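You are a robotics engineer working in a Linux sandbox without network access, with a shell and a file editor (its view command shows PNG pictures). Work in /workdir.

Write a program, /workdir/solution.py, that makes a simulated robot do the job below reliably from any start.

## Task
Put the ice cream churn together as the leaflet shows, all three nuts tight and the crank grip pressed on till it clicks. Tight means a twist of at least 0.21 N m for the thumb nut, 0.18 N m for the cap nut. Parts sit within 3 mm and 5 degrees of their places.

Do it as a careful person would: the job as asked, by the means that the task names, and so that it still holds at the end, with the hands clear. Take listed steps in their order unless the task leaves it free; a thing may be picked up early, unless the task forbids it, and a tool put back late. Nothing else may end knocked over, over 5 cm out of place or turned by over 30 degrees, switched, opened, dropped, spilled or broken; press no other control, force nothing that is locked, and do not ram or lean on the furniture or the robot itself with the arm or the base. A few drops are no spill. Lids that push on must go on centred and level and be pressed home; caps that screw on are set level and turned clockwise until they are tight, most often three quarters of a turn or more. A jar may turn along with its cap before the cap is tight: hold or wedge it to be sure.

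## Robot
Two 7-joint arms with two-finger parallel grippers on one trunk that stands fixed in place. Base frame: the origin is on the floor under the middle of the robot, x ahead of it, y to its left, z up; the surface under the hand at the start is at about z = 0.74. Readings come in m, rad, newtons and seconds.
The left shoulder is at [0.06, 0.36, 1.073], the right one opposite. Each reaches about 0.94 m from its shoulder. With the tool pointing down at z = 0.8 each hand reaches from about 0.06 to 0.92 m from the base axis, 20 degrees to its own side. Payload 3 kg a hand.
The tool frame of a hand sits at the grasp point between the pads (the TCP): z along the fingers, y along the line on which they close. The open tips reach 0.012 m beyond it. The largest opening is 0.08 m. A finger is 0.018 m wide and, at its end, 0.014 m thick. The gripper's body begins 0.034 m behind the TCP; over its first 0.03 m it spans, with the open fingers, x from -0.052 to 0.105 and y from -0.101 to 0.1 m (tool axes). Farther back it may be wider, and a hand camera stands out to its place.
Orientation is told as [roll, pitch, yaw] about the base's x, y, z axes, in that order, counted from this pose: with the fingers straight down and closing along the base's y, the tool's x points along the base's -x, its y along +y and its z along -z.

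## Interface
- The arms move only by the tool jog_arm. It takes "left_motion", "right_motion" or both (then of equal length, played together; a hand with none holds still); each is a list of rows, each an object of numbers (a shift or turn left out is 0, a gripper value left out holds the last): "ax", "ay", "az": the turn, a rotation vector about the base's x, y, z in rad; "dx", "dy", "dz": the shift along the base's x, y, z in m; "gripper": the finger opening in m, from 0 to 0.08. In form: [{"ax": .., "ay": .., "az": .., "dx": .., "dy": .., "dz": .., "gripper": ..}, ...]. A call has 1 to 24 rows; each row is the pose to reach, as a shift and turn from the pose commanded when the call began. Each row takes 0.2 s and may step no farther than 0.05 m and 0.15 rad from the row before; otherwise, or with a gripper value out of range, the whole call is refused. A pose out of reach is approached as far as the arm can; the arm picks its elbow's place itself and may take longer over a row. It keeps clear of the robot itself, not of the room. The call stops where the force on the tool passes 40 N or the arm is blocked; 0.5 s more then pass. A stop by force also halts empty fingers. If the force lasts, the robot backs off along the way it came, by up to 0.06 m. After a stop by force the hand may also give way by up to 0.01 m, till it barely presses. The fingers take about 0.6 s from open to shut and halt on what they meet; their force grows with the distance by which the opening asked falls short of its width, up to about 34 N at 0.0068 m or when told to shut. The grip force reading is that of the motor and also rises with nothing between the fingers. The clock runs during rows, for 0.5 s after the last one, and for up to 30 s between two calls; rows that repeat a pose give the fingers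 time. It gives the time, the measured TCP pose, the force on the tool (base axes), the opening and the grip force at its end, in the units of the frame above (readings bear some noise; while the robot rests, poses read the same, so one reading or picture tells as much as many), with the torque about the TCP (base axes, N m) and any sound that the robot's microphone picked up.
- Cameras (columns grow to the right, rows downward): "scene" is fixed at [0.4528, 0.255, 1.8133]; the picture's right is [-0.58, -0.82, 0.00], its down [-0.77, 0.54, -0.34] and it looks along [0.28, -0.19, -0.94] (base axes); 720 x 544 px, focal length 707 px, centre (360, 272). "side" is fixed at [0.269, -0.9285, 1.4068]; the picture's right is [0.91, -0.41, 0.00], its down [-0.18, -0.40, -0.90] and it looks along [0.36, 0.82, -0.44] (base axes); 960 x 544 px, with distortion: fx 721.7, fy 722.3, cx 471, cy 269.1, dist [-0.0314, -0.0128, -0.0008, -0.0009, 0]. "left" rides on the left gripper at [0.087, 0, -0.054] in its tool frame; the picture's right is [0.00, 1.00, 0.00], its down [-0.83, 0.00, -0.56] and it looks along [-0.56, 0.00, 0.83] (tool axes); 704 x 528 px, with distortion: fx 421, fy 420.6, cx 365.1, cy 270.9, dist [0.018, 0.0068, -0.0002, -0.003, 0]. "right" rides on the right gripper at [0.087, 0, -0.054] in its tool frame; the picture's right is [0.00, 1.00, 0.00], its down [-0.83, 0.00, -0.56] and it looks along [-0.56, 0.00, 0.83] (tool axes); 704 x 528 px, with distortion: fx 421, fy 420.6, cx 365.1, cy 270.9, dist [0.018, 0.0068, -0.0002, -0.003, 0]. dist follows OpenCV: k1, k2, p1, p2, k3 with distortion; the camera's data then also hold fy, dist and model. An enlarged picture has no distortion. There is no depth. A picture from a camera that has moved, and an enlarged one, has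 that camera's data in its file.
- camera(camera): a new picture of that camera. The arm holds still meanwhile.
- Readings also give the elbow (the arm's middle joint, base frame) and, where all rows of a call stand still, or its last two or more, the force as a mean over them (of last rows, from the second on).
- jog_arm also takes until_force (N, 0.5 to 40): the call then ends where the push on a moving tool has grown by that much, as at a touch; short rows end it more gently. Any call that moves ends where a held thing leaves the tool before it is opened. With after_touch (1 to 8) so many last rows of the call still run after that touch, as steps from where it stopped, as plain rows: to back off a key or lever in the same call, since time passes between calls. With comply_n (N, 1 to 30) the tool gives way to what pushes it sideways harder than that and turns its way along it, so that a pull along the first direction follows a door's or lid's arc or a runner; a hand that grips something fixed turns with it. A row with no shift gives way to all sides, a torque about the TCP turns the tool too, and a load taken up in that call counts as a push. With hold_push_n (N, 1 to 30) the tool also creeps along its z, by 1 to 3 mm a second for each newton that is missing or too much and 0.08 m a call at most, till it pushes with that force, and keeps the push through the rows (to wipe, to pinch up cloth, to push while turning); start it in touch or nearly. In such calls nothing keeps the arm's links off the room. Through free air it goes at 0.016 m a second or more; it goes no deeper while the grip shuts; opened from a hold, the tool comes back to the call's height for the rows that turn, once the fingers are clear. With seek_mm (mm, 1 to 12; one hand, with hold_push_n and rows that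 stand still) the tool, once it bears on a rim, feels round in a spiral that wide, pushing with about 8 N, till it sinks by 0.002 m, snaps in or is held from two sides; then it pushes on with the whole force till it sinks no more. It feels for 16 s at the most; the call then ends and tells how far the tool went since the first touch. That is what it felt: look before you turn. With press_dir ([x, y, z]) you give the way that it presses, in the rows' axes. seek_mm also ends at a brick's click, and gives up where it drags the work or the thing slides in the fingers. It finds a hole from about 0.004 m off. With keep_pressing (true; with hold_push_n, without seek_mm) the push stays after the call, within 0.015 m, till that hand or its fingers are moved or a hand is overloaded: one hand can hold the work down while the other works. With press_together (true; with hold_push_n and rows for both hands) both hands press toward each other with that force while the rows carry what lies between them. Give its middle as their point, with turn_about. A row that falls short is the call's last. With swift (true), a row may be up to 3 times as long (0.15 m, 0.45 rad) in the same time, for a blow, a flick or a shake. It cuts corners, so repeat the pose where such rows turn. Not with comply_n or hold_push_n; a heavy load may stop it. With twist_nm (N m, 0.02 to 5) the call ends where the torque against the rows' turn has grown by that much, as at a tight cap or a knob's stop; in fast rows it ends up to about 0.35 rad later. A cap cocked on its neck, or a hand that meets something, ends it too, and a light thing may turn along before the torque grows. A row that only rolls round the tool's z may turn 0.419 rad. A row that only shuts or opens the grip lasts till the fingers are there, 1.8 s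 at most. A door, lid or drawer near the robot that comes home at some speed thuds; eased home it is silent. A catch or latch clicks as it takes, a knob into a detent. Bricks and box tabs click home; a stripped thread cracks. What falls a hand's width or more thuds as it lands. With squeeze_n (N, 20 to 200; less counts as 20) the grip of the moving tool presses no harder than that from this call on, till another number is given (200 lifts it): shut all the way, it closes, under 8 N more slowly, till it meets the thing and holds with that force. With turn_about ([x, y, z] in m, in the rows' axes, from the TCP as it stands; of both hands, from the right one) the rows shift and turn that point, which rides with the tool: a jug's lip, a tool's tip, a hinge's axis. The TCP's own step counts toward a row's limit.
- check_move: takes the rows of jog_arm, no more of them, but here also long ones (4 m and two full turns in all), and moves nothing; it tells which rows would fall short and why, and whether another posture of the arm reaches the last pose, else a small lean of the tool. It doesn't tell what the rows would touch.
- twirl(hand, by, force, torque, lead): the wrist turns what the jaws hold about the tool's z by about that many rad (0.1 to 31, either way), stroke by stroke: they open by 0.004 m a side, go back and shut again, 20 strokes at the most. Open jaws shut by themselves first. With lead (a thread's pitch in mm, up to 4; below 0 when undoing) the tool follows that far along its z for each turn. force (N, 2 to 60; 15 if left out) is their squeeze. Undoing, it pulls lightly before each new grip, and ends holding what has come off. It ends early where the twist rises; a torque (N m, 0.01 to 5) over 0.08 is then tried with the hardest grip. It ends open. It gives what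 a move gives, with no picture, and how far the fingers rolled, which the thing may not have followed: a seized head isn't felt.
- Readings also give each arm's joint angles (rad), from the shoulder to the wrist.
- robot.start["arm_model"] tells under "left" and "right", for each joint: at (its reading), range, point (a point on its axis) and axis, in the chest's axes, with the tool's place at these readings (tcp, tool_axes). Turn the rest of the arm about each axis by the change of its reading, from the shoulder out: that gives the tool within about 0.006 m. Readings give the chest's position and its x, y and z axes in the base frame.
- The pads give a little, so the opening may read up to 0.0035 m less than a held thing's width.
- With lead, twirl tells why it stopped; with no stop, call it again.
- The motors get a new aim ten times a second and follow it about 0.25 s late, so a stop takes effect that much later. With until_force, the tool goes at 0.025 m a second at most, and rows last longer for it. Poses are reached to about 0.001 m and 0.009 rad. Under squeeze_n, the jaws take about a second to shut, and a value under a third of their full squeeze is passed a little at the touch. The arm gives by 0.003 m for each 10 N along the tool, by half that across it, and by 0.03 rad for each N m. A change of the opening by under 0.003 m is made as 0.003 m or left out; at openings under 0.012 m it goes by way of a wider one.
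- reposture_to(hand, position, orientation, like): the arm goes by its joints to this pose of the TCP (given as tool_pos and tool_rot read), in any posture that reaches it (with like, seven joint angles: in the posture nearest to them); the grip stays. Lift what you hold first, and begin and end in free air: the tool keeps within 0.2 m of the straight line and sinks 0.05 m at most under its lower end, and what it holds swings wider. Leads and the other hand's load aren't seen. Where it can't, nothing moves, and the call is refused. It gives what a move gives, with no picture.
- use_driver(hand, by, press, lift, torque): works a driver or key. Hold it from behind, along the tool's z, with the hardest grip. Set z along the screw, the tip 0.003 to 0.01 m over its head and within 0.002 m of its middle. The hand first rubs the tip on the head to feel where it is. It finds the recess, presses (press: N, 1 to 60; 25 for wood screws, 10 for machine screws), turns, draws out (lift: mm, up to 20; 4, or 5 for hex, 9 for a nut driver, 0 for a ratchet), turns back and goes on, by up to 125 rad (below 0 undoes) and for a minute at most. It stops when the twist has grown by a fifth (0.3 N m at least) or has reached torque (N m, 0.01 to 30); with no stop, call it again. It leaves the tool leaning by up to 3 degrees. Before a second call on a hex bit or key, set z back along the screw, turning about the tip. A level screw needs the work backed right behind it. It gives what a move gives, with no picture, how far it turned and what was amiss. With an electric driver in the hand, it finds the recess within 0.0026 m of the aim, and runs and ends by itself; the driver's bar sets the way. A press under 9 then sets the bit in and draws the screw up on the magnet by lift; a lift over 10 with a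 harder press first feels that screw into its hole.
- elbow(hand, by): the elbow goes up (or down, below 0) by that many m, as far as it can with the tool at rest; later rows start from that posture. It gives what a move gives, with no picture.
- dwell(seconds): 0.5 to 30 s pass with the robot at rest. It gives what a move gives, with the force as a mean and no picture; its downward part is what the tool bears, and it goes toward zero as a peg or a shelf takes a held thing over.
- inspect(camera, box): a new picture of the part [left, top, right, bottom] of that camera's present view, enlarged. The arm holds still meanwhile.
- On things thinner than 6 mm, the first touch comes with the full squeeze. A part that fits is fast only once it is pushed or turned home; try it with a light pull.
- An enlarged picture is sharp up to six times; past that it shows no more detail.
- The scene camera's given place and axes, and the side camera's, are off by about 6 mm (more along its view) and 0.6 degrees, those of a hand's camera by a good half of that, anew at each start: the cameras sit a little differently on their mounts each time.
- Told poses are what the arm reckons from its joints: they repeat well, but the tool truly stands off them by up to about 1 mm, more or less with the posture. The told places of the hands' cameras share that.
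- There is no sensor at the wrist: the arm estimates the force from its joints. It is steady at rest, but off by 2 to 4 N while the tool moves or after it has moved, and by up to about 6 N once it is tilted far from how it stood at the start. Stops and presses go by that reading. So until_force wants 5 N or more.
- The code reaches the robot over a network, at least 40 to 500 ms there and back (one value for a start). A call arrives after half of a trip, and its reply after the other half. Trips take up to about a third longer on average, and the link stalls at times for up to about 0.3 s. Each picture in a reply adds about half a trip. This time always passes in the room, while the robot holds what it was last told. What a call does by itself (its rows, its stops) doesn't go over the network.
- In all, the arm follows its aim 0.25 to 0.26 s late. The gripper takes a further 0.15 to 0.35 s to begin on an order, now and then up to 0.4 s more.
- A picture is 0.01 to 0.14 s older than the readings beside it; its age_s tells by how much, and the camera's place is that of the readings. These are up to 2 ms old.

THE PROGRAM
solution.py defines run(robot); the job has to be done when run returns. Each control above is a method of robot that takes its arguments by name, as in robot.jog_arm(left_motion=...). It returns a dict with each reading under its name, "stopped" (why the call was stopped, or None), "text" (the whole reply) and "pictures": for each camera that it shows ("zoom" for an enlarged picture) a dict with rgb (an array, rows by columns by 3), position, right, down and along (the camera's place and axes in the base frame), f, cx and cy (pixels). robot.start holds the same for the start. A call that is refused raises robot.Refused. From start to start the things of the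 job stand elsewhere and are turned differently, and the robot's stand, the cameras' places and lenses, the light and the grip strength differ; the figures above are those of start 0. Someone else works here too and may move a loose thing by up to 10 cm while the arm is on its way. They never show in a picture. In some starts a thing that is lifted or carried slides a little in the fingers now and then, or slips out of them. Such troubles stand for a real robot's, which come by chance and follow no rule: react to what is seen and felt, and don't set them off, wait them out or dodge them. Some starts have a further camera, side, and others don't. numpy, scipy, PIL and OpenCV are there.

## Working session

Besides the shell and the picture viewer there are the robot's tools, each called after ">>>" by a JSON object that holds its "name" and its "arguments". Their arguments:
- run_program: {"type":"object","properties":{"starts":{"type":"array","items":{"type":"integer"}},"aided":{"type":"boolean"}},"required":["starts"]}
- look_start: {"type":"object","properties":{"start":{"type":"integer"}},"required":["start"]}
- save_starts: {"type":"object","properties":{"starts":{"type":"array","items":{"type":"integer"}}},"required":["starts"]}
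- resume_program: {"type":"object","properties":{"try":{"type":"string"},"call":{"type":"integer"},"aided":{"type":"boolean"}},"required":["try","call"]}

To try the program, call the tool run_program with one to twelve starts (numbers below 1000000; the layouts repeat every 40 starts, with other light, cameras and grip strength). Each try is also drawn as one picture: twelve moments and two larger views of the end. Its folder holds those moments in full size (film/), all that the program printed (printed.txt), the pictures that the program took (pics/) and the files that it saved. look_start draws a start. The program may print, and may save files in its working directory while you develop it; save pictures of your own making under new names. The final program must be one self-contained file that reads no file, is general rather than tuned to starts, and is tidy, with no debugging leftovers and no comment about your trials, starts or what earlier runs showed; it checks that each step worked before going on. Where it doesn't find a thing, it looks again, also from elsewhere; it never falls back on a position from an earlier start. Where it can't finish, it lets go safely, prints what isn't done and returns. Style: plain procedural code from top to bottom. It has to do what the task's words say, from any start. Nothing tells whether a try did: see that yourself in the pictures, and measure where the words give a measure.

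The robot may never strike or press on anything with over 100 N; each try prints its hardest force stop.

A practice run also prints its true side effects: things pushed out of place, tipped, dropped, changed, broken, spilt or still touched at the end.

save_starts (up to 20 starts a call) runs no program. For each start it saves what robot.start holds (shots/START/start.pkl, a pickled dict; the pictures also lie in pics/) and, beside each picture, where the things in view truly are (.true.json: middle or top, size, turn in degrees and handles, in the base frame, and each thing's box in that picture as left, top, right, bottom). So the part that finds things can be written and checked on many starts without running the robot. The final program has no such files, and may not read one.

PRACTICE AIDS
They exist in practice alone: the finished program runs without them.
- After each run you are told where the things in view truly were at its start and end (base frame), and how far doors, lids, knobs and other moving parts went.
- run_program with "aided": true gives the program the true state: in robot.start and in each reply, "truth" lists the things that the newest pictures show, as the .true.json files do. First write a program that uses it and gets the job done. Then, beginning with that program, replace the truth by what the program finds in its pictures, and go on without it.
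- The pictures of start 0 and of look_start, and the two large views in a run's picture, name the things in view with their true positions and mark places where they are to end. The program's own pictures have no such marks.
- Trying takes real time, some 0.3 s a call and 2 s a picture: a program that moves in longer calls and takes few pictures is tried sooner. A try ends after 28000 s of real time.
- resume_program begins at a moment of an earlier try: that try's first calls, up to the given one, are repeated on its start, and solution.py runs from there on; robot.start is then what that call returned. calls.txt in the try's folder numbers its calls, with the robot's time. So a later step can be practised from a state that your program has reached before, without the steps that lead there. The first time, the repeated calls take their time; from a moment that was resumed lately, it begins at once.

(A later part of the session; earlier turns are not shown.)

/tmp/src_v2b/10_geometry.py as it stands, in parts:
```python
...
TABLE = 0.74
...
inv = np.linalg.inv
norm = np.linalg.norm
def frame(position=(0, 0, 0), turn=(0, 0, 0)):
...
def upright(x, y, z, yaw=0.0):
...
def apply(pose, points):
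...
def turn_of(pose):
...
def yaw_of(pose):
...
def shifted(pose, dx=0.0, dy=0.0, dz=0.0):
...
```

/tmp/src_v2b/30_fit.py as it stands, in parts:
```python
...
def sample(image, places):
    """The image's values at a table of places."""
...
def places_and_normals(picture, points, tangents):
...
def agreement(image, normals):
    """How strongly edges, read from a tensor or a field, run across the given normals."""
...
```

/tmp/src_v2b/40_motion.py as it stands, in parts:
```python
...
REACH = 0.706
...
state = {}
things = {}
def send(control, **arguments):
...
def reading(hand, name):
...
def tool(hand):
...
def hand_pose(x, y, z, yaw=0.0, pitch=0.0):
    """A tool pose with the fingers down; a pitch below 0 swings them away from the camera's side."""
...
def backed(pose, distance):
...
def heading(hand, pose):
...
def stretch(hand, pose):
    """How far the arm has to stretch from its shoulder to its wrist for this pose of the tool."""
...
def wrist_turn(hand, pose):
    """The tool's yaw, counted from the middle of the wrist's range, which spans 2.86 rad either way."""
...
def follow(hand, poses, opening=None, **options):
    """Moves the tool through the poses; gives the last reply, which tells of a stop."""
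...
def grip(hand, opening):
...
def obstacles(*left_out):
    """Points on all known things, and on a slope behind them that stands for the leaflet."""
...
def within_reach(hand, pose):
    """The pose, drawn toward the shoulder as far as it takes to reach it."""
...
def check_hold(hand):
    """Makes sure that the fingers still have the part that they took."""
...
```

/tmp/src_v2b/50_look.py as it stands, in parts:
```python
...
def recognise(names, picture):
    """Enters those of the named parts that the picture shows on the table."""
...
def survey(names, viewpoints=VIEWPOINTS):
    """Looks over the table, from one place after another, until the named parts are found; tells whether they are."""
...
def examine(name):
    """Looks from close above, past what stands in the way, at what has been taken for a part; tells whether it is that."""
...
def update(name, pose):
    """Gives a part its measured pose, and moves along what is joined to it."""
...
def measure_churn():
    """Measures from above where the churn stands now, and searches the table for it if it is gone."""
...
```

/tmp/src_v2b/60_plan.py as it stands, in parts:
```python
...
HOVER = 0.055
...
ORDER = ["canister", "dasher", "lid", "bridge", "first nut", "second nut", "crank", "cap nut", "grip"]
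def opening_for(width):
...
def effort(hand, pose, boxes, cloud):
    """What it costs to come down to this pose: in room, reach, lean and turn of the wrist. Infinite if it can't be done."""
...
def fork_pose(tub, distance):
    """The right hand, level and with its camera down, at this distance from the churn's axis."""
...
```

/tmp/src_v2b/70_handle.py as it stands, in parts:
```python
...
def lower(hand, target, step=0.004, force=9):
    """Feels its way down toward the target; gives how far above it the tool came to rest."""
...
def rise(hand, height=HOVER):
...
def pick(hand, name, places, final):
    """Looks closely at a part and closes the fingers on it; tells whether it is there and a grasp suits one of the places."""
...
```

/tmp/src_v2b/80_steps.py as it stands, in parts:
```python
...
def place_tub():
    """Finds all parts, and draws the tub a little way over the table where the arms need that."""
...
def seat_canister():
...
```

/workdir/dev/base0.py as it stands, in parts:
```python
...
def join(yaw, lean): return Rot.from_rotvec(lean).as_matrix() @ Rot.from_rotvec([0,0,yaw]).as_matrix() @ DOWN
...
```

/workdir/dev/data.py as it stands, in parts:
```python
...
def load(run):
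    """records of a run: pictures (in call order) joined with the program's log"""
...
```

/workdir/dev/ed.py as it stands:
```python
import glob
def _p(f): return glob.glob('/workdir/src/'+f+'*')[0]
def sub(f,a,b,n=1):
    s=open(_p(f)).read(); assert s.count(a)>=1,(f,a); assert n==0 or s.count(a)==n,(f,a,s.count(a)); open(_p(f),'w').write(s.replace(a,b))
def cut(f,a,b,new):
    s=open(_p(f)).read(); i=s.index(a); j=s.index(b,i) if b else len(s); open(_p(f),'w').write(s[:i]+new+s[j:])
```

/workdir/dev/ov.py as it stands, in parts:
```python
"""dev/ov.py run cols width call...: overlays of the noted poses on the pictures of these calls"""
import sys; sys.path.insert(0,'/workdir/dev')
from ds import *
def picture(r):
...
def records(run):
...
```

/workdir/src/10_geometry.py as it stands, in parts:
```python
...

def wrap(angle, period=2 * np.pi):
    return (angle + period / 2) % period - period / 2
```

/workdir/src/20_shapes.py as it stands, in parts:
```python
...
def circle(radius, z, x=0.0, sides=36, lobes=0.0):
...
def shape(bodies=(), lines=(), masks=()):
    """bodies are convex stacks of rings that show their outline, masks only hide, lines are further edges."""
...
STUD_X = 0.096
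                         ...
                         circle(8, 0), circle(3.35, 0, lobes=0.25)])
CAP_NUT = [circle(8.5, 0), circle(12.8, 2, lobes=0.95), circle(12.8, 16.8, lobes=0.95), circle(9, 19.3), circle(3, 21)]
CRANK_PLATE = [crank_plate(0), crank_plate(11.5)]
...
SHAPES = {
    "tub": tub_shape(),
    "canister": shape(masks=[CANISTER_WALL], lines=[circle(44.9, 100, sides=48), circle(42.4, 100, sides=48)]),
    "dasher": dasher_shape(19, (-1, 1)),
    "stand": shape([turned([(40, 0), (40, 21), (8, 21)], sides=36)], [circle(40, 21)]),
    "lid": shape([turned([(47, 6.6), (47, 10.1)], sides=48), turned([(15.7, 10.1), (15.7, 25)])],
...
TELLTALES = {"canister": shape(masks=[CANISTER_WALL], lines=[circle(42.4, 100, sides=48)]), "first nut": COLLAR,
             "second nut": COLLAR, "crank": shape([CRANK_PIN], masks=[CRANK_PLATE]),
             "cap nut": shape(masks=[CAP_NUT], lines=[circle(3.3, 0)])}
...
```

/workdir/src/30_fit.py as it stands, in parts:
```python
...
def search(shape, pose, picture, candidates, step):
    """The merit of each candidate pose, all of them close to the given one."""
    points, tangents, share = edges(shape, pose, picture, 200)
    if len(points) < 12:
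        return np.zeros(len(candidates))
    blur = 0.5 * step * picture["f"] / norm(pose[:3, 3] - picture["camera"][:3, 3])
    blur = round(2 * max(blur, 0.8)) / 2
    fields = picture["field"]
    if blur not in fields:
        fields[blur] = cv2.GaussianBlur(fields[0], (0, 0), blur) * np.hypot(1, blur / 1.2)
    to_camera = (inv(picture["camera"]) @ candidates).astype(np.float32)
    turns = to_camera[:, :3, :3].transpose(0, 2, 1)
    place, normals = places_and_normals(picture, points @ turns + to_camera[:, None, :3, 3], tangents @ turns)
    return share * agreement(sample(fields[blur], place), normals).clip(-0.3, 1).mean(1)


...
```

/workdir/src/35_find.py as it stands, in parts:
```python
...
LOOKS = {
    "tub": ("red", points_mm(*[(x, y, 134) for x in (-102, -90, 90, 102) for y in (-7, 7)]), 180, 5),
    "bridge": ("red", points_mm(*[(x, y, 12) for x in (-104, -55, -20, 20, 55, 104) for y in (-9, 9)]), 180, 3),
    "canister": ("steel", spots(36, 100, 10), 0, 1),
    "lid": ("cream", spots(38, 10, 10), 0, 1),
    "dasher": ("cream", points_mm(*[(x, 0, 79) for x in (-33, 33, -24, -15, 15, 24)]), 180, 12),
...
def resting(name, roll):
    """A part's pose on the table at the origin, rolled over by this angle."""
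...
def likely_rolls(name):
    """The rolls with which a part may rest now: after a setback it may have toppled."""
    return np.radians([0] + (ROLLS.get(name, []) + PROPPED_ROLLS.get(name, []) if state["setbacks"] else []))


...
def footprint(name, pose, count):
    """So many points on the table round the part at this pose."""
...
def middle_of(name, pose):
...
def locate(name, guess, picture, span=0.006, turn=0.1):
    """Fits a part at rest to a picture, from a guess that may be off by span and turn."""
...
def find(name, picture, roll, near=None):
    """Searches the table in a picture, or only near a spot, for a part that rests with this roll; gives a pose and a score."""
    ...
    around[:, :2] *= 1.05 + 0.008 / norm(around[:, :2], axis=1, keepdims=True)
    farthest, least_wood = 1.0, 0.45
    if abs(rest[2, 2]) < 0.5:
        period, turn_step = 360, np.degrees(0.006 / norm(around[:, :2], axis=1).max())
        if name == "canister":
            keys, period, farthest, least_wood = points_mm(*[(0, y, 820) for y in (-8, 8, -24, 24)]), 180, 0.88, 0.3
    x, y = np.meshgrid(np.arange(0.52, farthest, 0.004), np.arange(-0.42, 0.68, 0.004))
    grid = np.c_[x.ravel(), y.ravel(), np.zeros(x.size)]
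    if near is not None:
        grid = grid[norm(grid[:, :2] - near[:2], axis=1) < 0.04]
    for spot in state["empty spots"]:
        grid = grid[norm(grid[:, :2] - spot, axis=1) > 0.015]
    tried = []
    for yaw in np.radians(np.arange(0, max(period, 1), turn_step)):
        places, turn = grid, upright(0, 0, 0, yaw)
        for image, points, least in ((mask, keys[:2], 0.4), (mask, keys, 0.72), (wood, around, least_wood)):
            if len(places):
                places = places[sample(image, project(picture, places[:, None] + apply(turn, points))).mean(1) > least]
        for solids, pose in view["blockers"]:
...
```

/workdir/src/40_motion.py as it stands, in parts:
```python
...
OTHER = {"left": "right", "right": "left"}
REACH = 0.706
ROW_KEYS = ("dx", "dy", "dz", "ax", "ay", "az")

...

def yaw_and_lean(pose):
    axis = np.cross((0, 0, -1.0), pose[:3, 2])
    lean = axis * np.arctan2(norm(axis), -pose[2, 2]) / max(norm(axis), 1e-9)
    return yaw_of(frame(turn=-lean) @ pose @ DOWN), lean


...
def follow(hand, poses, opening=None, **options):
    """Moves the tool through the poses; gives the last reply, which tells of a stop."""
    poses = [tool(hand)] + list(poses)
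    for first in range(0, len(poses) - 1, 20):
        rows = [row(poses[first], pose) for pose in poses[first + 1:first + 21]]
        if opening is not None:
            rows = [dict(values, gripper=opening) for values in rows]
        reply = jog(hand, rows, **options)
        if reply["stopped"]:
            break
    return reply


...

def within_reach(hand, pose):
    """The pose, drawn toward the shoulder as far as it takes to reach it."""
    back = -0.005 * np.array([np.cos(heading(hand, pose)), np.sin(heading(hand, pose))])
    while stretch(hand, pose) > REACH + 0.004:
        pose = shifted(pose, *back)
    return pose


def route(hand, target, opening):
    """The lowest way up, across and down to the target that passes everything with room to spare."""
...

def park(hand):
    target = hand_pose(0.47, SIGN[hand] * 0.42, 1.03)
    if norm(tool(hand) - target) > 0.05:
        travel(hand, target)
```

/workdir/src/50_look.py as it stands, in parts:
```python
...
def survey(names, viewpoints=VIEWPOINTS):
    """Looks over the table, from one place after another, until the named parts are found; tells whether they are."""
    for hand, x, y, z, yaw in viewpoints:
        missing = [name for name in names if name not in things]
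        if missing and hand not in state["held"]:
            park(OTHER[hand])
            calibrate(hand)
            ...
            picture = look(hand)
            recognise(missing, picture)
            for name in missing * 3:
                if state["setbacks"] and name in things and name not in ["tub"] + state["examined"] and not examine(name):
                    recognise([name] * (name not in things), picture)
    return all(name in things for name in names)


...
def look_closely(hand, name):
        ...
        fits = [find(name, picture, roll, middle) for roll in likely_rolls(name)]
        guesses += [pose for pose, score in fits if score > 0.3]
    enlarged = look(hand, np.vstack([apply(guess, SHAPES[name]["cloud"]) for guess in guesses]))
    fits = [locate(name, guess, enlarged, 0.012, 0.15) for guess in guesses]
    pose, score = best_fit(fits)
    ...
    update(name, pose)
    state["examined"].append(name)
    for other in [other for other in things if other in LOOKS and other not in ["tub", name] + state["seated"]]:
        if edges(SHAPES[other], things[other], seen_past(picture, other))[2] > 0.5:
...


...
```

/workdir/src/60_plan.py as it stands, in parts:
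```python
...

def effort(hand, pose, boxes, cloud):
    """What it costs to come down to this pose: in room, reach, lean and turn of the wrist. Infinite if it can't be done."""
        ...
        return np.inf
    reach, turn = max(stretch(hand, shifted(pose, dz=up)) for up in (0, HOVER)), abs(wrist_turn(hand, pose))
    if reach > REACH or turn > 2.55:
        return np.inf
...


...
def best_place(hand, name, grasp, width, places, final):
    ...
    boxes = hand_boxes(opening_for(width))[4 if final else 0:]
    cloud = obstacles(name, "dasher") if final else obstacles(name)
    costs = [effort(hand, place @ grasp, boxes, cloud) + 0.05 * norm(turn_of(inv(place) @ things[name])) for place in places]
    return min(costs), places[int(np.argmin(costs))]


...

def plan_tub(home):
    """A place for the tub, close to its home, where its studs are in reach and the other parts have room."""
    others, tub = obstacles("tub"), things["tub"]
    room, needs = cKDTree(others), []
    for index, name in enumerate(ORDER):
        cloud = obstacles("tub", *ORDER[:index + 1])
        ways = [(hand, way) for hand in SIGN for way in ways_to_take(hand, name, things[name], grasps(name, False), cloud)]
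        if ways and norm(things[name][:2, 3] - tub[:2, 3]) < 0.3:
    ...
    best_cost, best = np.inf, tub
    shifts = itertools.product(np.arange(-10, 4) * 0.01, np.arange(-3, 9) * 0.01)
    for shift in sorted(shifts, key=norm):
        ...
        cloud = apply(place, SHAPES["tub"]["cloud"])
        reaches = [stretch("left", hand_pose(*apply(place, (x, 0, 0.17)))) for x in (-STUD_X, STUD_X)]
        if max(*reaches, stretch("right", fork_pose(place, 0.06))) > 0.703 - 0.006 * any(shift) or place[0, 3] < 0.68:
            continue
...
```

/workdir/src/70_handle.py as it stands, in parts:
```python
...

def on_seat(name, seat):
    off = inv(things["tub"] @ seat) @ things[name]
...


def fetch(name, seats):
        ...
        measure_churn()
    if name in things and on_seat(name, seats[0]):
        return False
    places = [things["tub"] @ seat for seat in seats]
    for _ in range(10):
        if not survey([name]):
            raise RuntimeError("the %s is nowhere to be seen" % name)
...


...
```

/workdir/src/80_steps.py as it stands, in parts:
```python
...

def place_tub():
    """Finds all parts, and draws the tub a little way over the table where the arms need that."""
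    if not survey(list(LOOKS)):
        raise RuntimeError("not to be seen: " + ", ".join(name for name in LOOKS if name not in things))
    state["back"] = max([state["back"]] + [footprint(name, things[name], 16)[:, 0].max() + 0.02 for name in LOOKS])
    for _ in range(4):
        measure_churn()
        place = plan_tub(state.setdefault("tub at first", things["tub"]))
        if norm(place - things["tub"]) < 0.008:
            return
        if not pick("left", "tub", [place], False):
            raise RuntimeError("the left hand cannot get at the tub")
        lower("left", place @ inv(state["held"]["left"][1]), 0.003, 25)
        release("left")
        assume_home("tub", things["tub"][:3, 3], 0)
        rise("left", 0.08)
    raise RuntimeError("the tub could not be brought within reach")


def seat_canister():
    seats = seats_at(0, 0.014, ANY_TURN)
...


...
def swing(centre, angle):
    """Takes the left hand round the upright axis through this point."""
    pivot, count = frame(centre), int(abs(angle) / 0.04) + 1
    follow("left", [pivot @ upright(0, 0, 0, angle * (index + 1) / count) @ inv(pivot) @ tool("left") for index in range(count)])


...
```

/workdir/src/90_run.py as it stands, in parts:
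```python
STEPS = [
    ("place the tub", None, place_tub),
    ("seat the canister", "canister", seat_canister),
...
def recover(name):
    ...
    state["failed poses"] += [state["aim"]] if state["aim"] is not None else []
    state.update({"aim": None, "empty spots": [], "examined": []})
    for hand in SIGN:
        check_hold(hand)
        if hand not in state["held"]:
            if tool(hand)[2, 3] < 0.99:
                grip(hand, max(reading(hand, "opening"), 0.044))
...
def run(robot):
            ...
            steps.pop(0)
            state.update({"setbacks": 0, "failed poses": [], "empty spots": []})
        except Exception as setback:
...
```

View /workdir/pics/m.png

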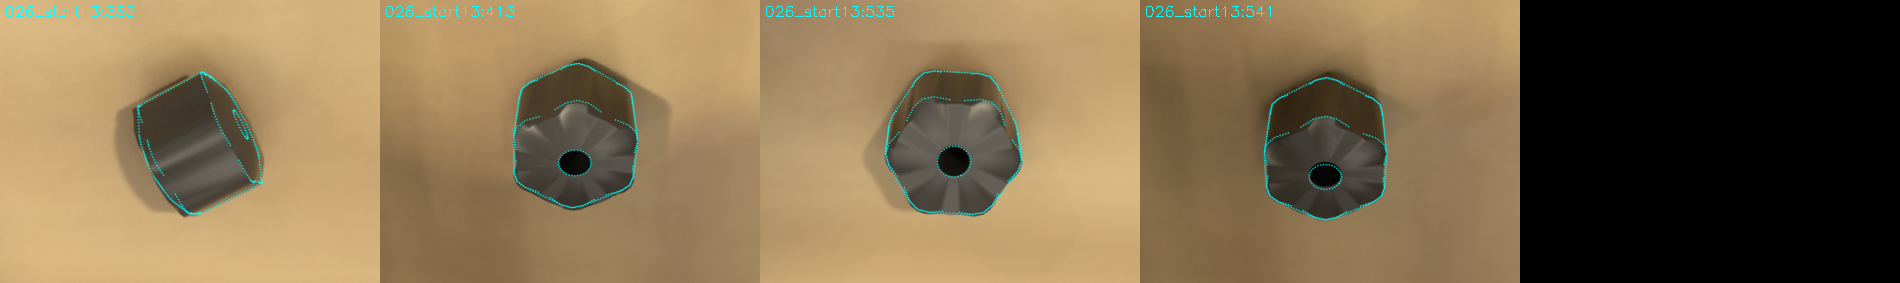

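```bash
cd /workdir; cat > /tmp/capfit.py <<'E'
import sys; sys.path.insert(0,'/workdir/dev')
from ov import *
import itertools
M.state.update({"setbacks":1,"empty spots":[]})
cases=[]
R=records('026_start13')
for k in (385,389,394,413,535,362):
    T=[a for a,_ in R[k].get('notes',[]) if a[0]=='close' and a[1]=='cap nut']
    if not T: continue
    T=T[0][3]; P=picture(R[k]); mid=M.middle_of('cap nut',T)
    if k in(413,535): T=M.upright(*T[:2,3],0,M.yaw_of(T))@M.resting('cap nut',np.pi)
    elif k!=362: T=M.frame(mid,(0,0,np.pi))@M.frame(-mid)@T
    cases.append((k,P,T,mid))
R=records('025_start12'); P=picture(R[127]); W=picture(R[126]); t=[t for t in R[127]['truth'] if t['name']=='cap nut'][0]
T,_=M.find('cap nut',W,np.pi/2,np.array(t['centre'])); mid=M.middle_of('cap nut',T); cases.append((127,P,T,mid))
M.things.clear()
for ch,top,r2,z2 in itertools.product((0.6,1.2,2),(16,17,18),(8,),(19.5,20.2)):
    C=[M.circle(8.5,0),M.circle(12.8,ch,lobes=.95),M.circle(12.8,top,lobes=.95),M.circle(r2,z2),M.circle(3,21)]
    M.SHAPES['cap nut']=M.shape([C],C[1:3]+[M.circle(3.3,0)]); M.TELLTALES['cap nut']=M.shape(masks=[C],lines=[M.circle(3.3,0)])
    out=[]
    for k,P,T,mid in cases:
        s=M.locate('cap nut',T,P,.008,.15)[1]; o='%d %.2f'%(k,s)
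        if abs(T[2,2])<.5: o+='/%.2f'%M.locate('cap nut',M.frame(mid,(0,0,np.pi))@M.frame(-mid)@T,P,.008,.15)[1]
        out.append(o)
    print(ch,top,z2,' '.join(out))
E
python3 /tmp/capfit.py
```

```text
0.6 16 19.5 385 0.56/0.35 394 0.82/0.62 413 0.97 535 0.97 362 0.74 127 0.29/0.48
0.6 16 20.2 385 0.59/0.27 394 0.81/0.62 413 0.97 535 0.97 362 0.74 127 0.26/0.52
0.6 17 19.5 385 0.70/0.42 394 0.85/0.67 413 0.99 535 0.99 362 0.81 127 0.36/0.56
0.6 17 20.2 385 0.70/0.31 394 0.85/0.67 413 0.99 535 0.99 362 0.82 127 0.35/0.58
0.6 18 19.5 385 0.57/0.42 394 0.90/0.72 413 0.93 535 0.96 362 0.76 127 0.37/0.51
0.6 18 20.2 385 0.62/0.46 394 0.90/0.72 413 0.93 535 0.96 362 0.74 127 0.37/0.55
1.2 16 19.5 385 0.57/0.39 394 0.80/0.61 413 0.93 535 0.94 362 0.68 127 0.26/0.46
1.2 16 20.2 385 0.59/0.36 394 0.80/0.61 413 0.93 535 0.94 362 0.68 127 0.28/0.48
1.2 17 19.5 385 0.63/0.45 394 0.83/0.65 413 0.98 535 0.98 362 0.82 127 0.30/0.45
1.2 17 20.2 385 0.63/0.42 394 0.83/0.64 413 0.98 535 0.98 362 0.82 127 0.32/0.46
1.2 18 19.5 385 0.63/0.46 394 0.88/0.69 413 0.97 535 0.98 362 0.79 127 0.37/0.52
1.2 18 20.2 385 0.67/0.44 394 0.88/0.69 413 0.97 535 0.98 362 0.78 127 0.39/0.55
2 16 19.5 385 0.54/0.54 394 0.77/0.61 413 0.80 535 0.88 362 0.66 127 0.23/0.36
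2 16 20.2 385 0.52/0.55 394 0.77/0.60 413 0.81 535 0.88 362 0.66 127 0.26/0.47
2 17 19.5 385 0.56/0.53 394 0.79/0.61 413 0.84 535 0.91 362 0.77 127 0.28/0.41
2 17 20.2 385 0.52/0.56 394 0.79/0.61 413 0.84 535 0.91 362 0.77 127 0.32/0.41
2 18 19.5 385 0.67/0.54 394 0.84/0.65 413 0.92 535 0.94 362 0.83 127 0.36/0.47
2 18 20.2 385 0.70/0.58 394 0.84/0.65 413 0.92 535 0.94 362 0.82 127 0.37/0.51
```

```bash
cd /workdir; cat > /tmp/e2.py <<'E'
import sys; sys.path.insert(0,'/workdir/dev')
from ed import *
sub('20','CAP_NUT = [circle(8.5, 0), circle(12.8, 2, lobes=0.95), circle(12.8, 16.8, lobes=0.95), circle(9, 19.3), circle(3, 21)]',
 'CAP_NUT = [circle(8.5, 0), circle(12.8, 0.6, lobes=0.95), circle(12.8, 17.2, lobes=0.95), circle(8, 20.2), circle(3, 21)]')
# chunked search
sub('30','''    to_camera = (inv(picture["camera"]) @ candidates).astype(np.float32)
    turns = to_camera[:, :3, :3].transpose(0, 2, 1)
    place, normals = places_and_normals(picture, points @ turns + to_camera[:, None, :3, 3], tangents @ turns)
    return share * agreement(sample(fields[blur], place), normals).clip(-0.3, 1).mean(1)
''','''    merits = []
    for to_camera in np.array_split(inv(picture["camera"]) @ candidates, len(candidates) // 2000 + 1):
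        turns = to_camera[:, :3, :3].transpose(0, 2, 1)
        place, normals = places_and_normals(picture, points @ turns + to_camera[:, None, :3, 3], tangents @ turns)
        merits.append(agreement(sample(fields[blur], place), normals).clip(-0.3, 1).mean(1))
    return share * np.concatenate(merits)
''')
# reach
sub('40','''def within_reach(hand, pose):
    """The pose, drawn toward the shoulder as far as it takes to reach it."""
    back = -0.005 * np.array([np.cos(heading(hand, pose)), np.sin(heading(hand, pose))])
    while stretch(hand, pose) > REACH + 0.004:
        pose = shifted(pose, *back)
    return pose


''','')
sub('40','''def yaw_and_lean(pose):''','''def within_reach(hand, pose, limit=REACH + 0.004):
    """The pose, drawn toward the shoulder as far as it takes to reach it."""
    back = -0.002 * np.array([np.cos(heading(hand, pose)), np.sin(heading(hand, pose))])
    while stretch(hand, pose) > limit:
        pose = shifted(pose, *back)
    return pose


def yaw_and_lean(pose):''')
sub('40','REACH = 0.706\n','REACH, UTMOST_REACH = 0.706, 0.716\n')
sub('40','    poses = [tool(hand)] + list(poses)\n','    poses = [tool(hand)] + [within_reach(hand, pose, UTMOST_REACH) for pose in poses]\n')
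sub('60','''def effort(hand, pose, boxes, cloud):''','''def effort(hand, pose, boxes, cloud, limit=REACH):''')
sub('60','''    reach, turn = max(stretch(hand, shifted(pose, dz=up)) for up in (0, HOVER)), abs(wrist_turn(hand, pose))
    if reach > REACH or turn > 2.55:''','''    reach = max(stretch(hand, place) for place in (pose, shifted(pose, dz=HOVER), backed(pose, HOVER)))
    turn = abs(wrist_turn(hand, pose))
    if reach > limit or turn > 2.55:''')
sub('60','''    cloud = obstacles(name, "dasher") if final else obstacles(name)
    costs = [effort(hand, place @ grasp, boxes, cloud) + 0.05 * norm(turn_of(inv(place) @ things[name])) for place in places]
''','''    cloud, limit = (obstacles(name, "dasher"), UTMOST_REACH) if final else (obstacles(name), REACH)
    costs = [effort(hand, place @ grasp, boxes, cloud, limit) + 0.05 * norm(turn_of(inv(place) @ things[name]))
             for place in places]
''')
# flipped guesses, unexamined finds
sub('50','''        guesses += [pose for pose, score in fits if score > 0.3]
''','''        guesses += [pose for pose, score in fits if score > 0.3]
        guesses += [turned_about(middle_of(name, pose), np.pi) @ pose for pose in guesses if abs(pose[2, 2]) < 0.5]
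''')
sub('10','''def wrap(''','''def turned_about(point, angle):
    """The motion that turns things round the upright axis through this point."""
    return upright(*point, angle) @ frame(-point)


def wrap(''')
sub('80','''    pivot, count = frame(centre), int(abs(angle) / 0.04) + 1
    follow("left", [pivot @ upright(0, 0, 0, angle * (index + 1) / count) @ inv(pivot) @ tool("left") for index in range(count)])
''','''    angles = np.linspace(0, angle, int(abs(angle) / 0.04) + 2)[1:]
    follow("left", [turned_about(centre, part) @ tool("left") for part in angles])
''')
sub('50','''            for name in missing * 3:
                if state["setbacks"] and name in things and name not in ["tub"] + state["examined"] and not examine(name):
                    recognise([name] * (name not in things), picture)
''','''            for name in missing if state["setbacks"] else ():
                for _ in range(3):
                    if name in things and (name == "tub" or examine(name)):
                        break
                    recognise([name] * (name not in things), picture)
                else:
                    things.pop(name, None)
''')
sub('50','''    state["examined"].append(name)
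''','')
sub('90','''    state.update({"aim": None, "empty spots": [], "examined": []})''','''    state.update({"aim": None, "empty spots": []})''')
sub('90',''', "empty spots": [], "examined": []})''',''', "empty spots": []})''')
sub('35','''    if near is not None:
        grid =''','''    grid = grid[np.hypot(grid[:, 0], abs(grid[:, 1]) - 0.36) < 0.96]
    if near is not None:
        grid =''')
E
python3 /tmp/e2.py; grep -n "examined" src/*.py dev/*.py | head; python3 - <<'E'
import glob,re,json
import numpy as np
mx=[]
for f in glob.glob('/workdir/shots/*/pics/*left.true.json')+glob.glob('/workdir/shots/*/pics/*right.true.json')+glob.glob('/workdir/shots/*/pics/*scene.true.json'):
    d=json.load(open(f)); d=d if isinstance(d,list) else d.get('things',d)
    for t in d:
        if 'leaflet' in t['name'] or 'centre' not in t: continue
        c=t['centre']; mx.append((round(np.hypot(c[0],abs(c[1])-.36),3),t['name'],c[0],c[1]))
print(sorted(set(mx))[-12:])
E
```

```text
[(np.float64(0.895), 'churn crank', 0.855, -0.095), (np.float64(0.901), 'churn crank', 0.872, -0.132), (np.float64(0.905), 'churn crank', 0.884, -0.165), (np.float64(0.907), 'churn crank', 0.88, -0.141), (np.float64(0.909), 'churn bridge', 0.841, -0.016), (np.float64(0.915), 'churn crank', 0.864, -0.06), (np.float64(0.916), 'churn crank', 0.885, -0.125), (np.float64(0.922), 'churn crank', 0.883, -0.094), (np.float64(0.935), 'churn crank', 0.878, -0.039), (np.float64(0.935), 'churn crank', 0.888, -0.067), (np.float64(0.94), 'churn crank', 0.909, -0.122), (np.float64(0.943), 'churn crank', 0.913, -0.126)]
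```

```bash
cd /workdir; cat > /tmp/e3.py <<'E'
import sys; sys.path.insert(0,'/workdir/dev')
from ed import *
sub('35','- 0.36) < 0.96]','- 0.36) < 0.975]')
sub('60','''def plan_tub(home):
    """A place for the tub, close to its home, where its studs are in reach and the other parts have room."""
    others, tub = obstacles("tub"), things["tub"]
    room, needs = cKDTree(others), []
    for index, name in enumerate(ORDER):
        cloud = obstacles("tub", *ORDER[:index + 1])
''','''def stretch_for(tub):
    """How far an arm has to stretch at most for the work on a tub that stands here."""
    studs = [stretch("left", hand_pose(*apply(tub, (x, 0, 0.17)))) for x in (-STUD_X, STUD_X)]
    return max(*studs, stretch("right", fork_pose(tub, 0.06)))


def plan_tub(home):
    """A place for the tub, close to its home, where its studs are in reach and the other parts have room."""
    room, tub, needs = cKDTree(obstacles("tub", *state["seated"])), things["tub"], []
    for name in [name for name in ORDER if name in things and name not in state["seated"]]:
        cloud = obstacles("tub", *ORDER[:ORDER.index(name) + 1])
''')
sub('60','''        reaches = [stretch("left", hand_pose(*apply(place, (x, 0, 0.17)))) for x in (-STUD_X, STUD_X)]
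        if max(*reaches, stretch("right", fork_pose(place, 0.06))) > 0.703 - 0.006 * any(shift) or place[0, 3] < 0.68:''',
'''        if stretch_for(place) > 0.703 - 0.006 * any(shift) or place[0, 3] < 0.68:''')
sub('60','''    shifts = itertools.product(np.arange(-10, 4) * 0.01, np.arange(-3, 9) * 0.01)''','''    shifts = itertools.product(np.arange(-14, 11) * 0.01, np.arange(-10, 13) * 0.01)''')
cut('80','def place_tub():','def seat_canister():','''def find_parts():
    if not survey(list(LOOKS)):
        raise RuntimeError("not to be seen: " + ", ".join(name for name in LOOKS if name not in things))
    state["back"] = max([state["back"]] + [footprint(name, things[name], 16)[:, 0].max() + 0.02 for name in LOOKS])


''')
sub('70','''def on_seat(name, seat):''','''def place_tub():
    """Draws the tub a little way over the table where the arms need that."""
    home = things["tub"]
    for _ in range(4):
        measure_churn()
        place = plan_tub(home)
        if norm(place - things["tub"]) < 0.008:
            return
        if not pick("left", "tub", [place], False):
            raise RuntimeError("the left hand cannot get at the tub")
        lower("left", place @ inv(state["held"]["left"][1]), 0.003, 25)
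        pose = tool("left") @ state["held"].pop("left")[1]
        update("tub", upright(*pose[:2, 3], TABLE, yaw_of(pose)))
        grip("left", opening_for(state["width"]))
        rise("left", 0.08)
    raise RuntimeError("the tub could not be brought within reach")


def on_seat(name, seat):''')
sub('70','''    if name in things and on_seat(name, seats[0]):
        return False
''','''    if name in things and on_seat(name, seats[0]):
        return False
    if stretch_for(things["tub"]) > 0.709 or things["tub"][0, 3] < 0.66:
        place_tub()
''')
sub('90','''    ("place the tub", None, place_tub),''','''    ("find the parts", None, find_parts),
    ("place the tub", None, place_tub),''')
sub('90','''        check_hold(hand)
        if hand not in state["held"]:''','''        check_hold(hand)
        unlock_elbow(hand)
        if hand not in state["held"]:''')
sub('40','''def park(hand):''','''def unlock_elbow(hand):
    """Bends an elbow back that has been stretched through its dead point."""
    angles = list(reading(hand, "joint angles"))
    if angles[3] < 0.47:
        target = within_reach(hand, shifted(tool(hand), dz=0.06), REACH - 0.02)
        send("reposture_to", hand=hand, position=target[:3, 3].tolist(), orientation=list(reading(hand, "tool_rot")),
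             like=angles[:3] + [1.1] + angles[4:])


def park(hand):''')
E
python3 /tmp/e3.py; dev/mk; grep -n "tub at first" src/* dev/*.py; cat dev/test_plan.py | head -40
```

```text
1782 solution.py
import sys,time,json,glob; sys.path.insert(0,'/workdir/dev')
from ds import *
M.note=lambda *a,**k:None
def layout(s):
    T={}
    for f in glob.glob(f'/workdir/shots/{s}/pics/*.true.json'):
        for t in json.load(open(f))['things']: T[(t['name'],tuple(t['centre']))]=t
    return M.true_things(list(T.values()))
def setup(s):
    M.things.clear(); M.things.update(layout(s)); M.things['stand']=M.upright(*M.things['dasher'][:2,3],.74)
    M.state.update(held={},seated=[],readings={h+k:v for h in('left','right') for k,v in(('_tool_pos',[.47,.42*M.SIGN[h],1.03]),('_tool_rot',[0,0,0]),('_opening',.08))})
    M.state.update({"failed poses":[],"empty spots":[],"setbacks":0})
    M.state['back']=max(.9,max(M.footprint(n,T,16)[:,0].max() for n,T in M.things.items() if n!='stand')+.02)
ANY=np.radians(np.arange(0,360,15)); U=M.upright
def show(p,name):
    c,T,g,w,pl=p; yaw,lean=M.yaw_and_lean(T)
    return '%.1f(l%.2f x%d)'%(c,np.linalg.norm(lean),g[0,3]*1000 if name in('bridge','crank') else 0)
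SEATS=(('canister',[U(0,0,.014,a) for a in ANY]),('dasher',[U(0,0,.018,a) for a in (0,np.pi)]),('lid',[U(0,0,.1075,a) for a in ANY]),('bridge',[U(0,0,.136,a) for a in (0,np.pi)]),
        ('first nut',[U(.096,0,.148,a) for a in ANY]),('second nut',[U(-.096,0,.148,a) for a in ANY]),('crank',[U(0,0,.1495,-np.pi/2)]),('cap nut',[U(0,0,.161,a) for a in ANY]),('grip',[U(0,-.0547,.16,a) for a in ANY]))
def do(name,seats):
    pl=[M.things['tub']@a for a in seats]; p=M.plan('left',name,pl,True); txt=name[:6]+' '
    for k in range(6):
        if p is not None: break
        try:
            h,n,spot=M.plan_handover(name,pl); q=M.plan(h,n,[spot],False); txt+=h[0].upper()+(n[:4] if n!=name else '')+(show(q,n) if q else 'NOPLAN')+'>%d,%d r%d '%(*spot[:2,3]*1000,np.degrees(M.roll_of(spot)))
            roll=min(np.radians([0]+M.ROLLS.get(n,[])),key=lambda r:abs(M.wrap(r-M.roll_of(spot))))
            rest=U(0,0,0,M.yaw_of(spot))@M.resting(n,roll); M.things[n]=M.shifted(rest,*(M.middle_of(n,spot)-M.middle_of(n,rest))[:2]); p=M.plan('left',name,pl,True)
        except RuntimeError as e: txt+='FAIL '; break
    txt+=(show(p,name) if p else 'NONE'); M.things[name]=p[4] if p else pl[0]; M.state['seated'].append(name)
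    return txt
def tub():
    t0=time.time(); tub=M.things['tub']
    new=M.plan_tub(tub); d=(new-tub)[:2,3]*1000; txt='tub %d,%d %.0fs '%(*d.round(),time.time()-t0)
    if d.any():
        p=M.plan('left','tub',[new],False); txt+=show(p,'tub') if p else 'NONE'
    M.things['tub']=new
    return txt
if __name__=='__main__':
  for s in map(int,sys.argv[1:]):
    setup(s); t0=time.time(); out=[tub()]
```

```bash
cd /workdir; dev/mk; (timeout 500 python3 dev/test_plan.py 13 16 21 > /tmp/p1.txt 2>&1 &) ; timeout 500 python3 dev/test_close.py "t nut" "024_start1*" 1 | cut -c1-120; sleep 20; cat /tmp/p1.txt
```

```text
1782 solution.py
/024_start1 157 truth 0 got 0 yaw 59 0.89 0.50 0.59 wide 0.80 0.31 0.39 
024_start11 151 truth 0 got 0 yaw 5 0.91 0.00 0.00 wide 0.80 0.26 0.30 
024_start13 158 truth 0 got 0 yaw 19 0.89 0.00 0.56 wide 0.81 0.27 0.31 
024_start14 150 truth 0 got 0 yaw 8 0.90 0.00 0.61 wide 0.83 0.29 0.37 
024_start16 147 truth 0 got 0 yaw 19 0.88 0.50 0.65 wide 0.75 0.31 0.38 
024_start17 148 truth 0 got 0 yaw -12 0.89 0.00 0.00 wide 0.83 0.27 0.29 
13 19s tub 30,30 7s 1.7(l0.15) | canist -0.3 | dasher 0.1 | lid -0.4 | bridge 1.9(l0.00 x-60) | first  0.1 | second 0.0 | crank R1.8(l0.00 x54)>680,-79 0.4 | cap nu R0.0>720,-39 0.4 | grip R0.7(l0.30)>720,-39 0.3
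```

```bash
sleep 30; cat /tmp/p1.txt
```

```text
13 19s tub 30,30 7s 1.7(l0.15) | canist -0.3 | dasher 0.1 | lid -0.4 | bridge 1.9(l0.00 x-60) | first  0.1 | second 0.0 | crank R1.8(l0.00 x54)>680,-79 0.4 | cap nu R0.0>720,-39 0.4 | grip R0.7(l0.30)>720,-39 0.3
16 17s tub -10,0 2s 0.6 | canist 0.0 | dasher 0.2 | lid -0.4 | bridge 1.2(l0.00 x-50) | first  0.7 | second R0.0>620,-159 -0.2 | crank R4.1(l0.75 x54)>680,-79 0.3 | cap nu R1.1(l0.15)>700,-59 0.2 | grip R-0.3>680,-99 0.0
21 14s tub -20,20 2s 1.1 | canist 0.0 | dasher 0.4(l0.15) | lid -0.4 | bridge 1.1(l0.00 x-40) | first  0.6 | second 0.3 | crank R2.4(l0.30 x54)>700,-39 0.3 | cap nu R0.1>700,-59 0.3 | grip R-0.3>640,-139 -0.2
```

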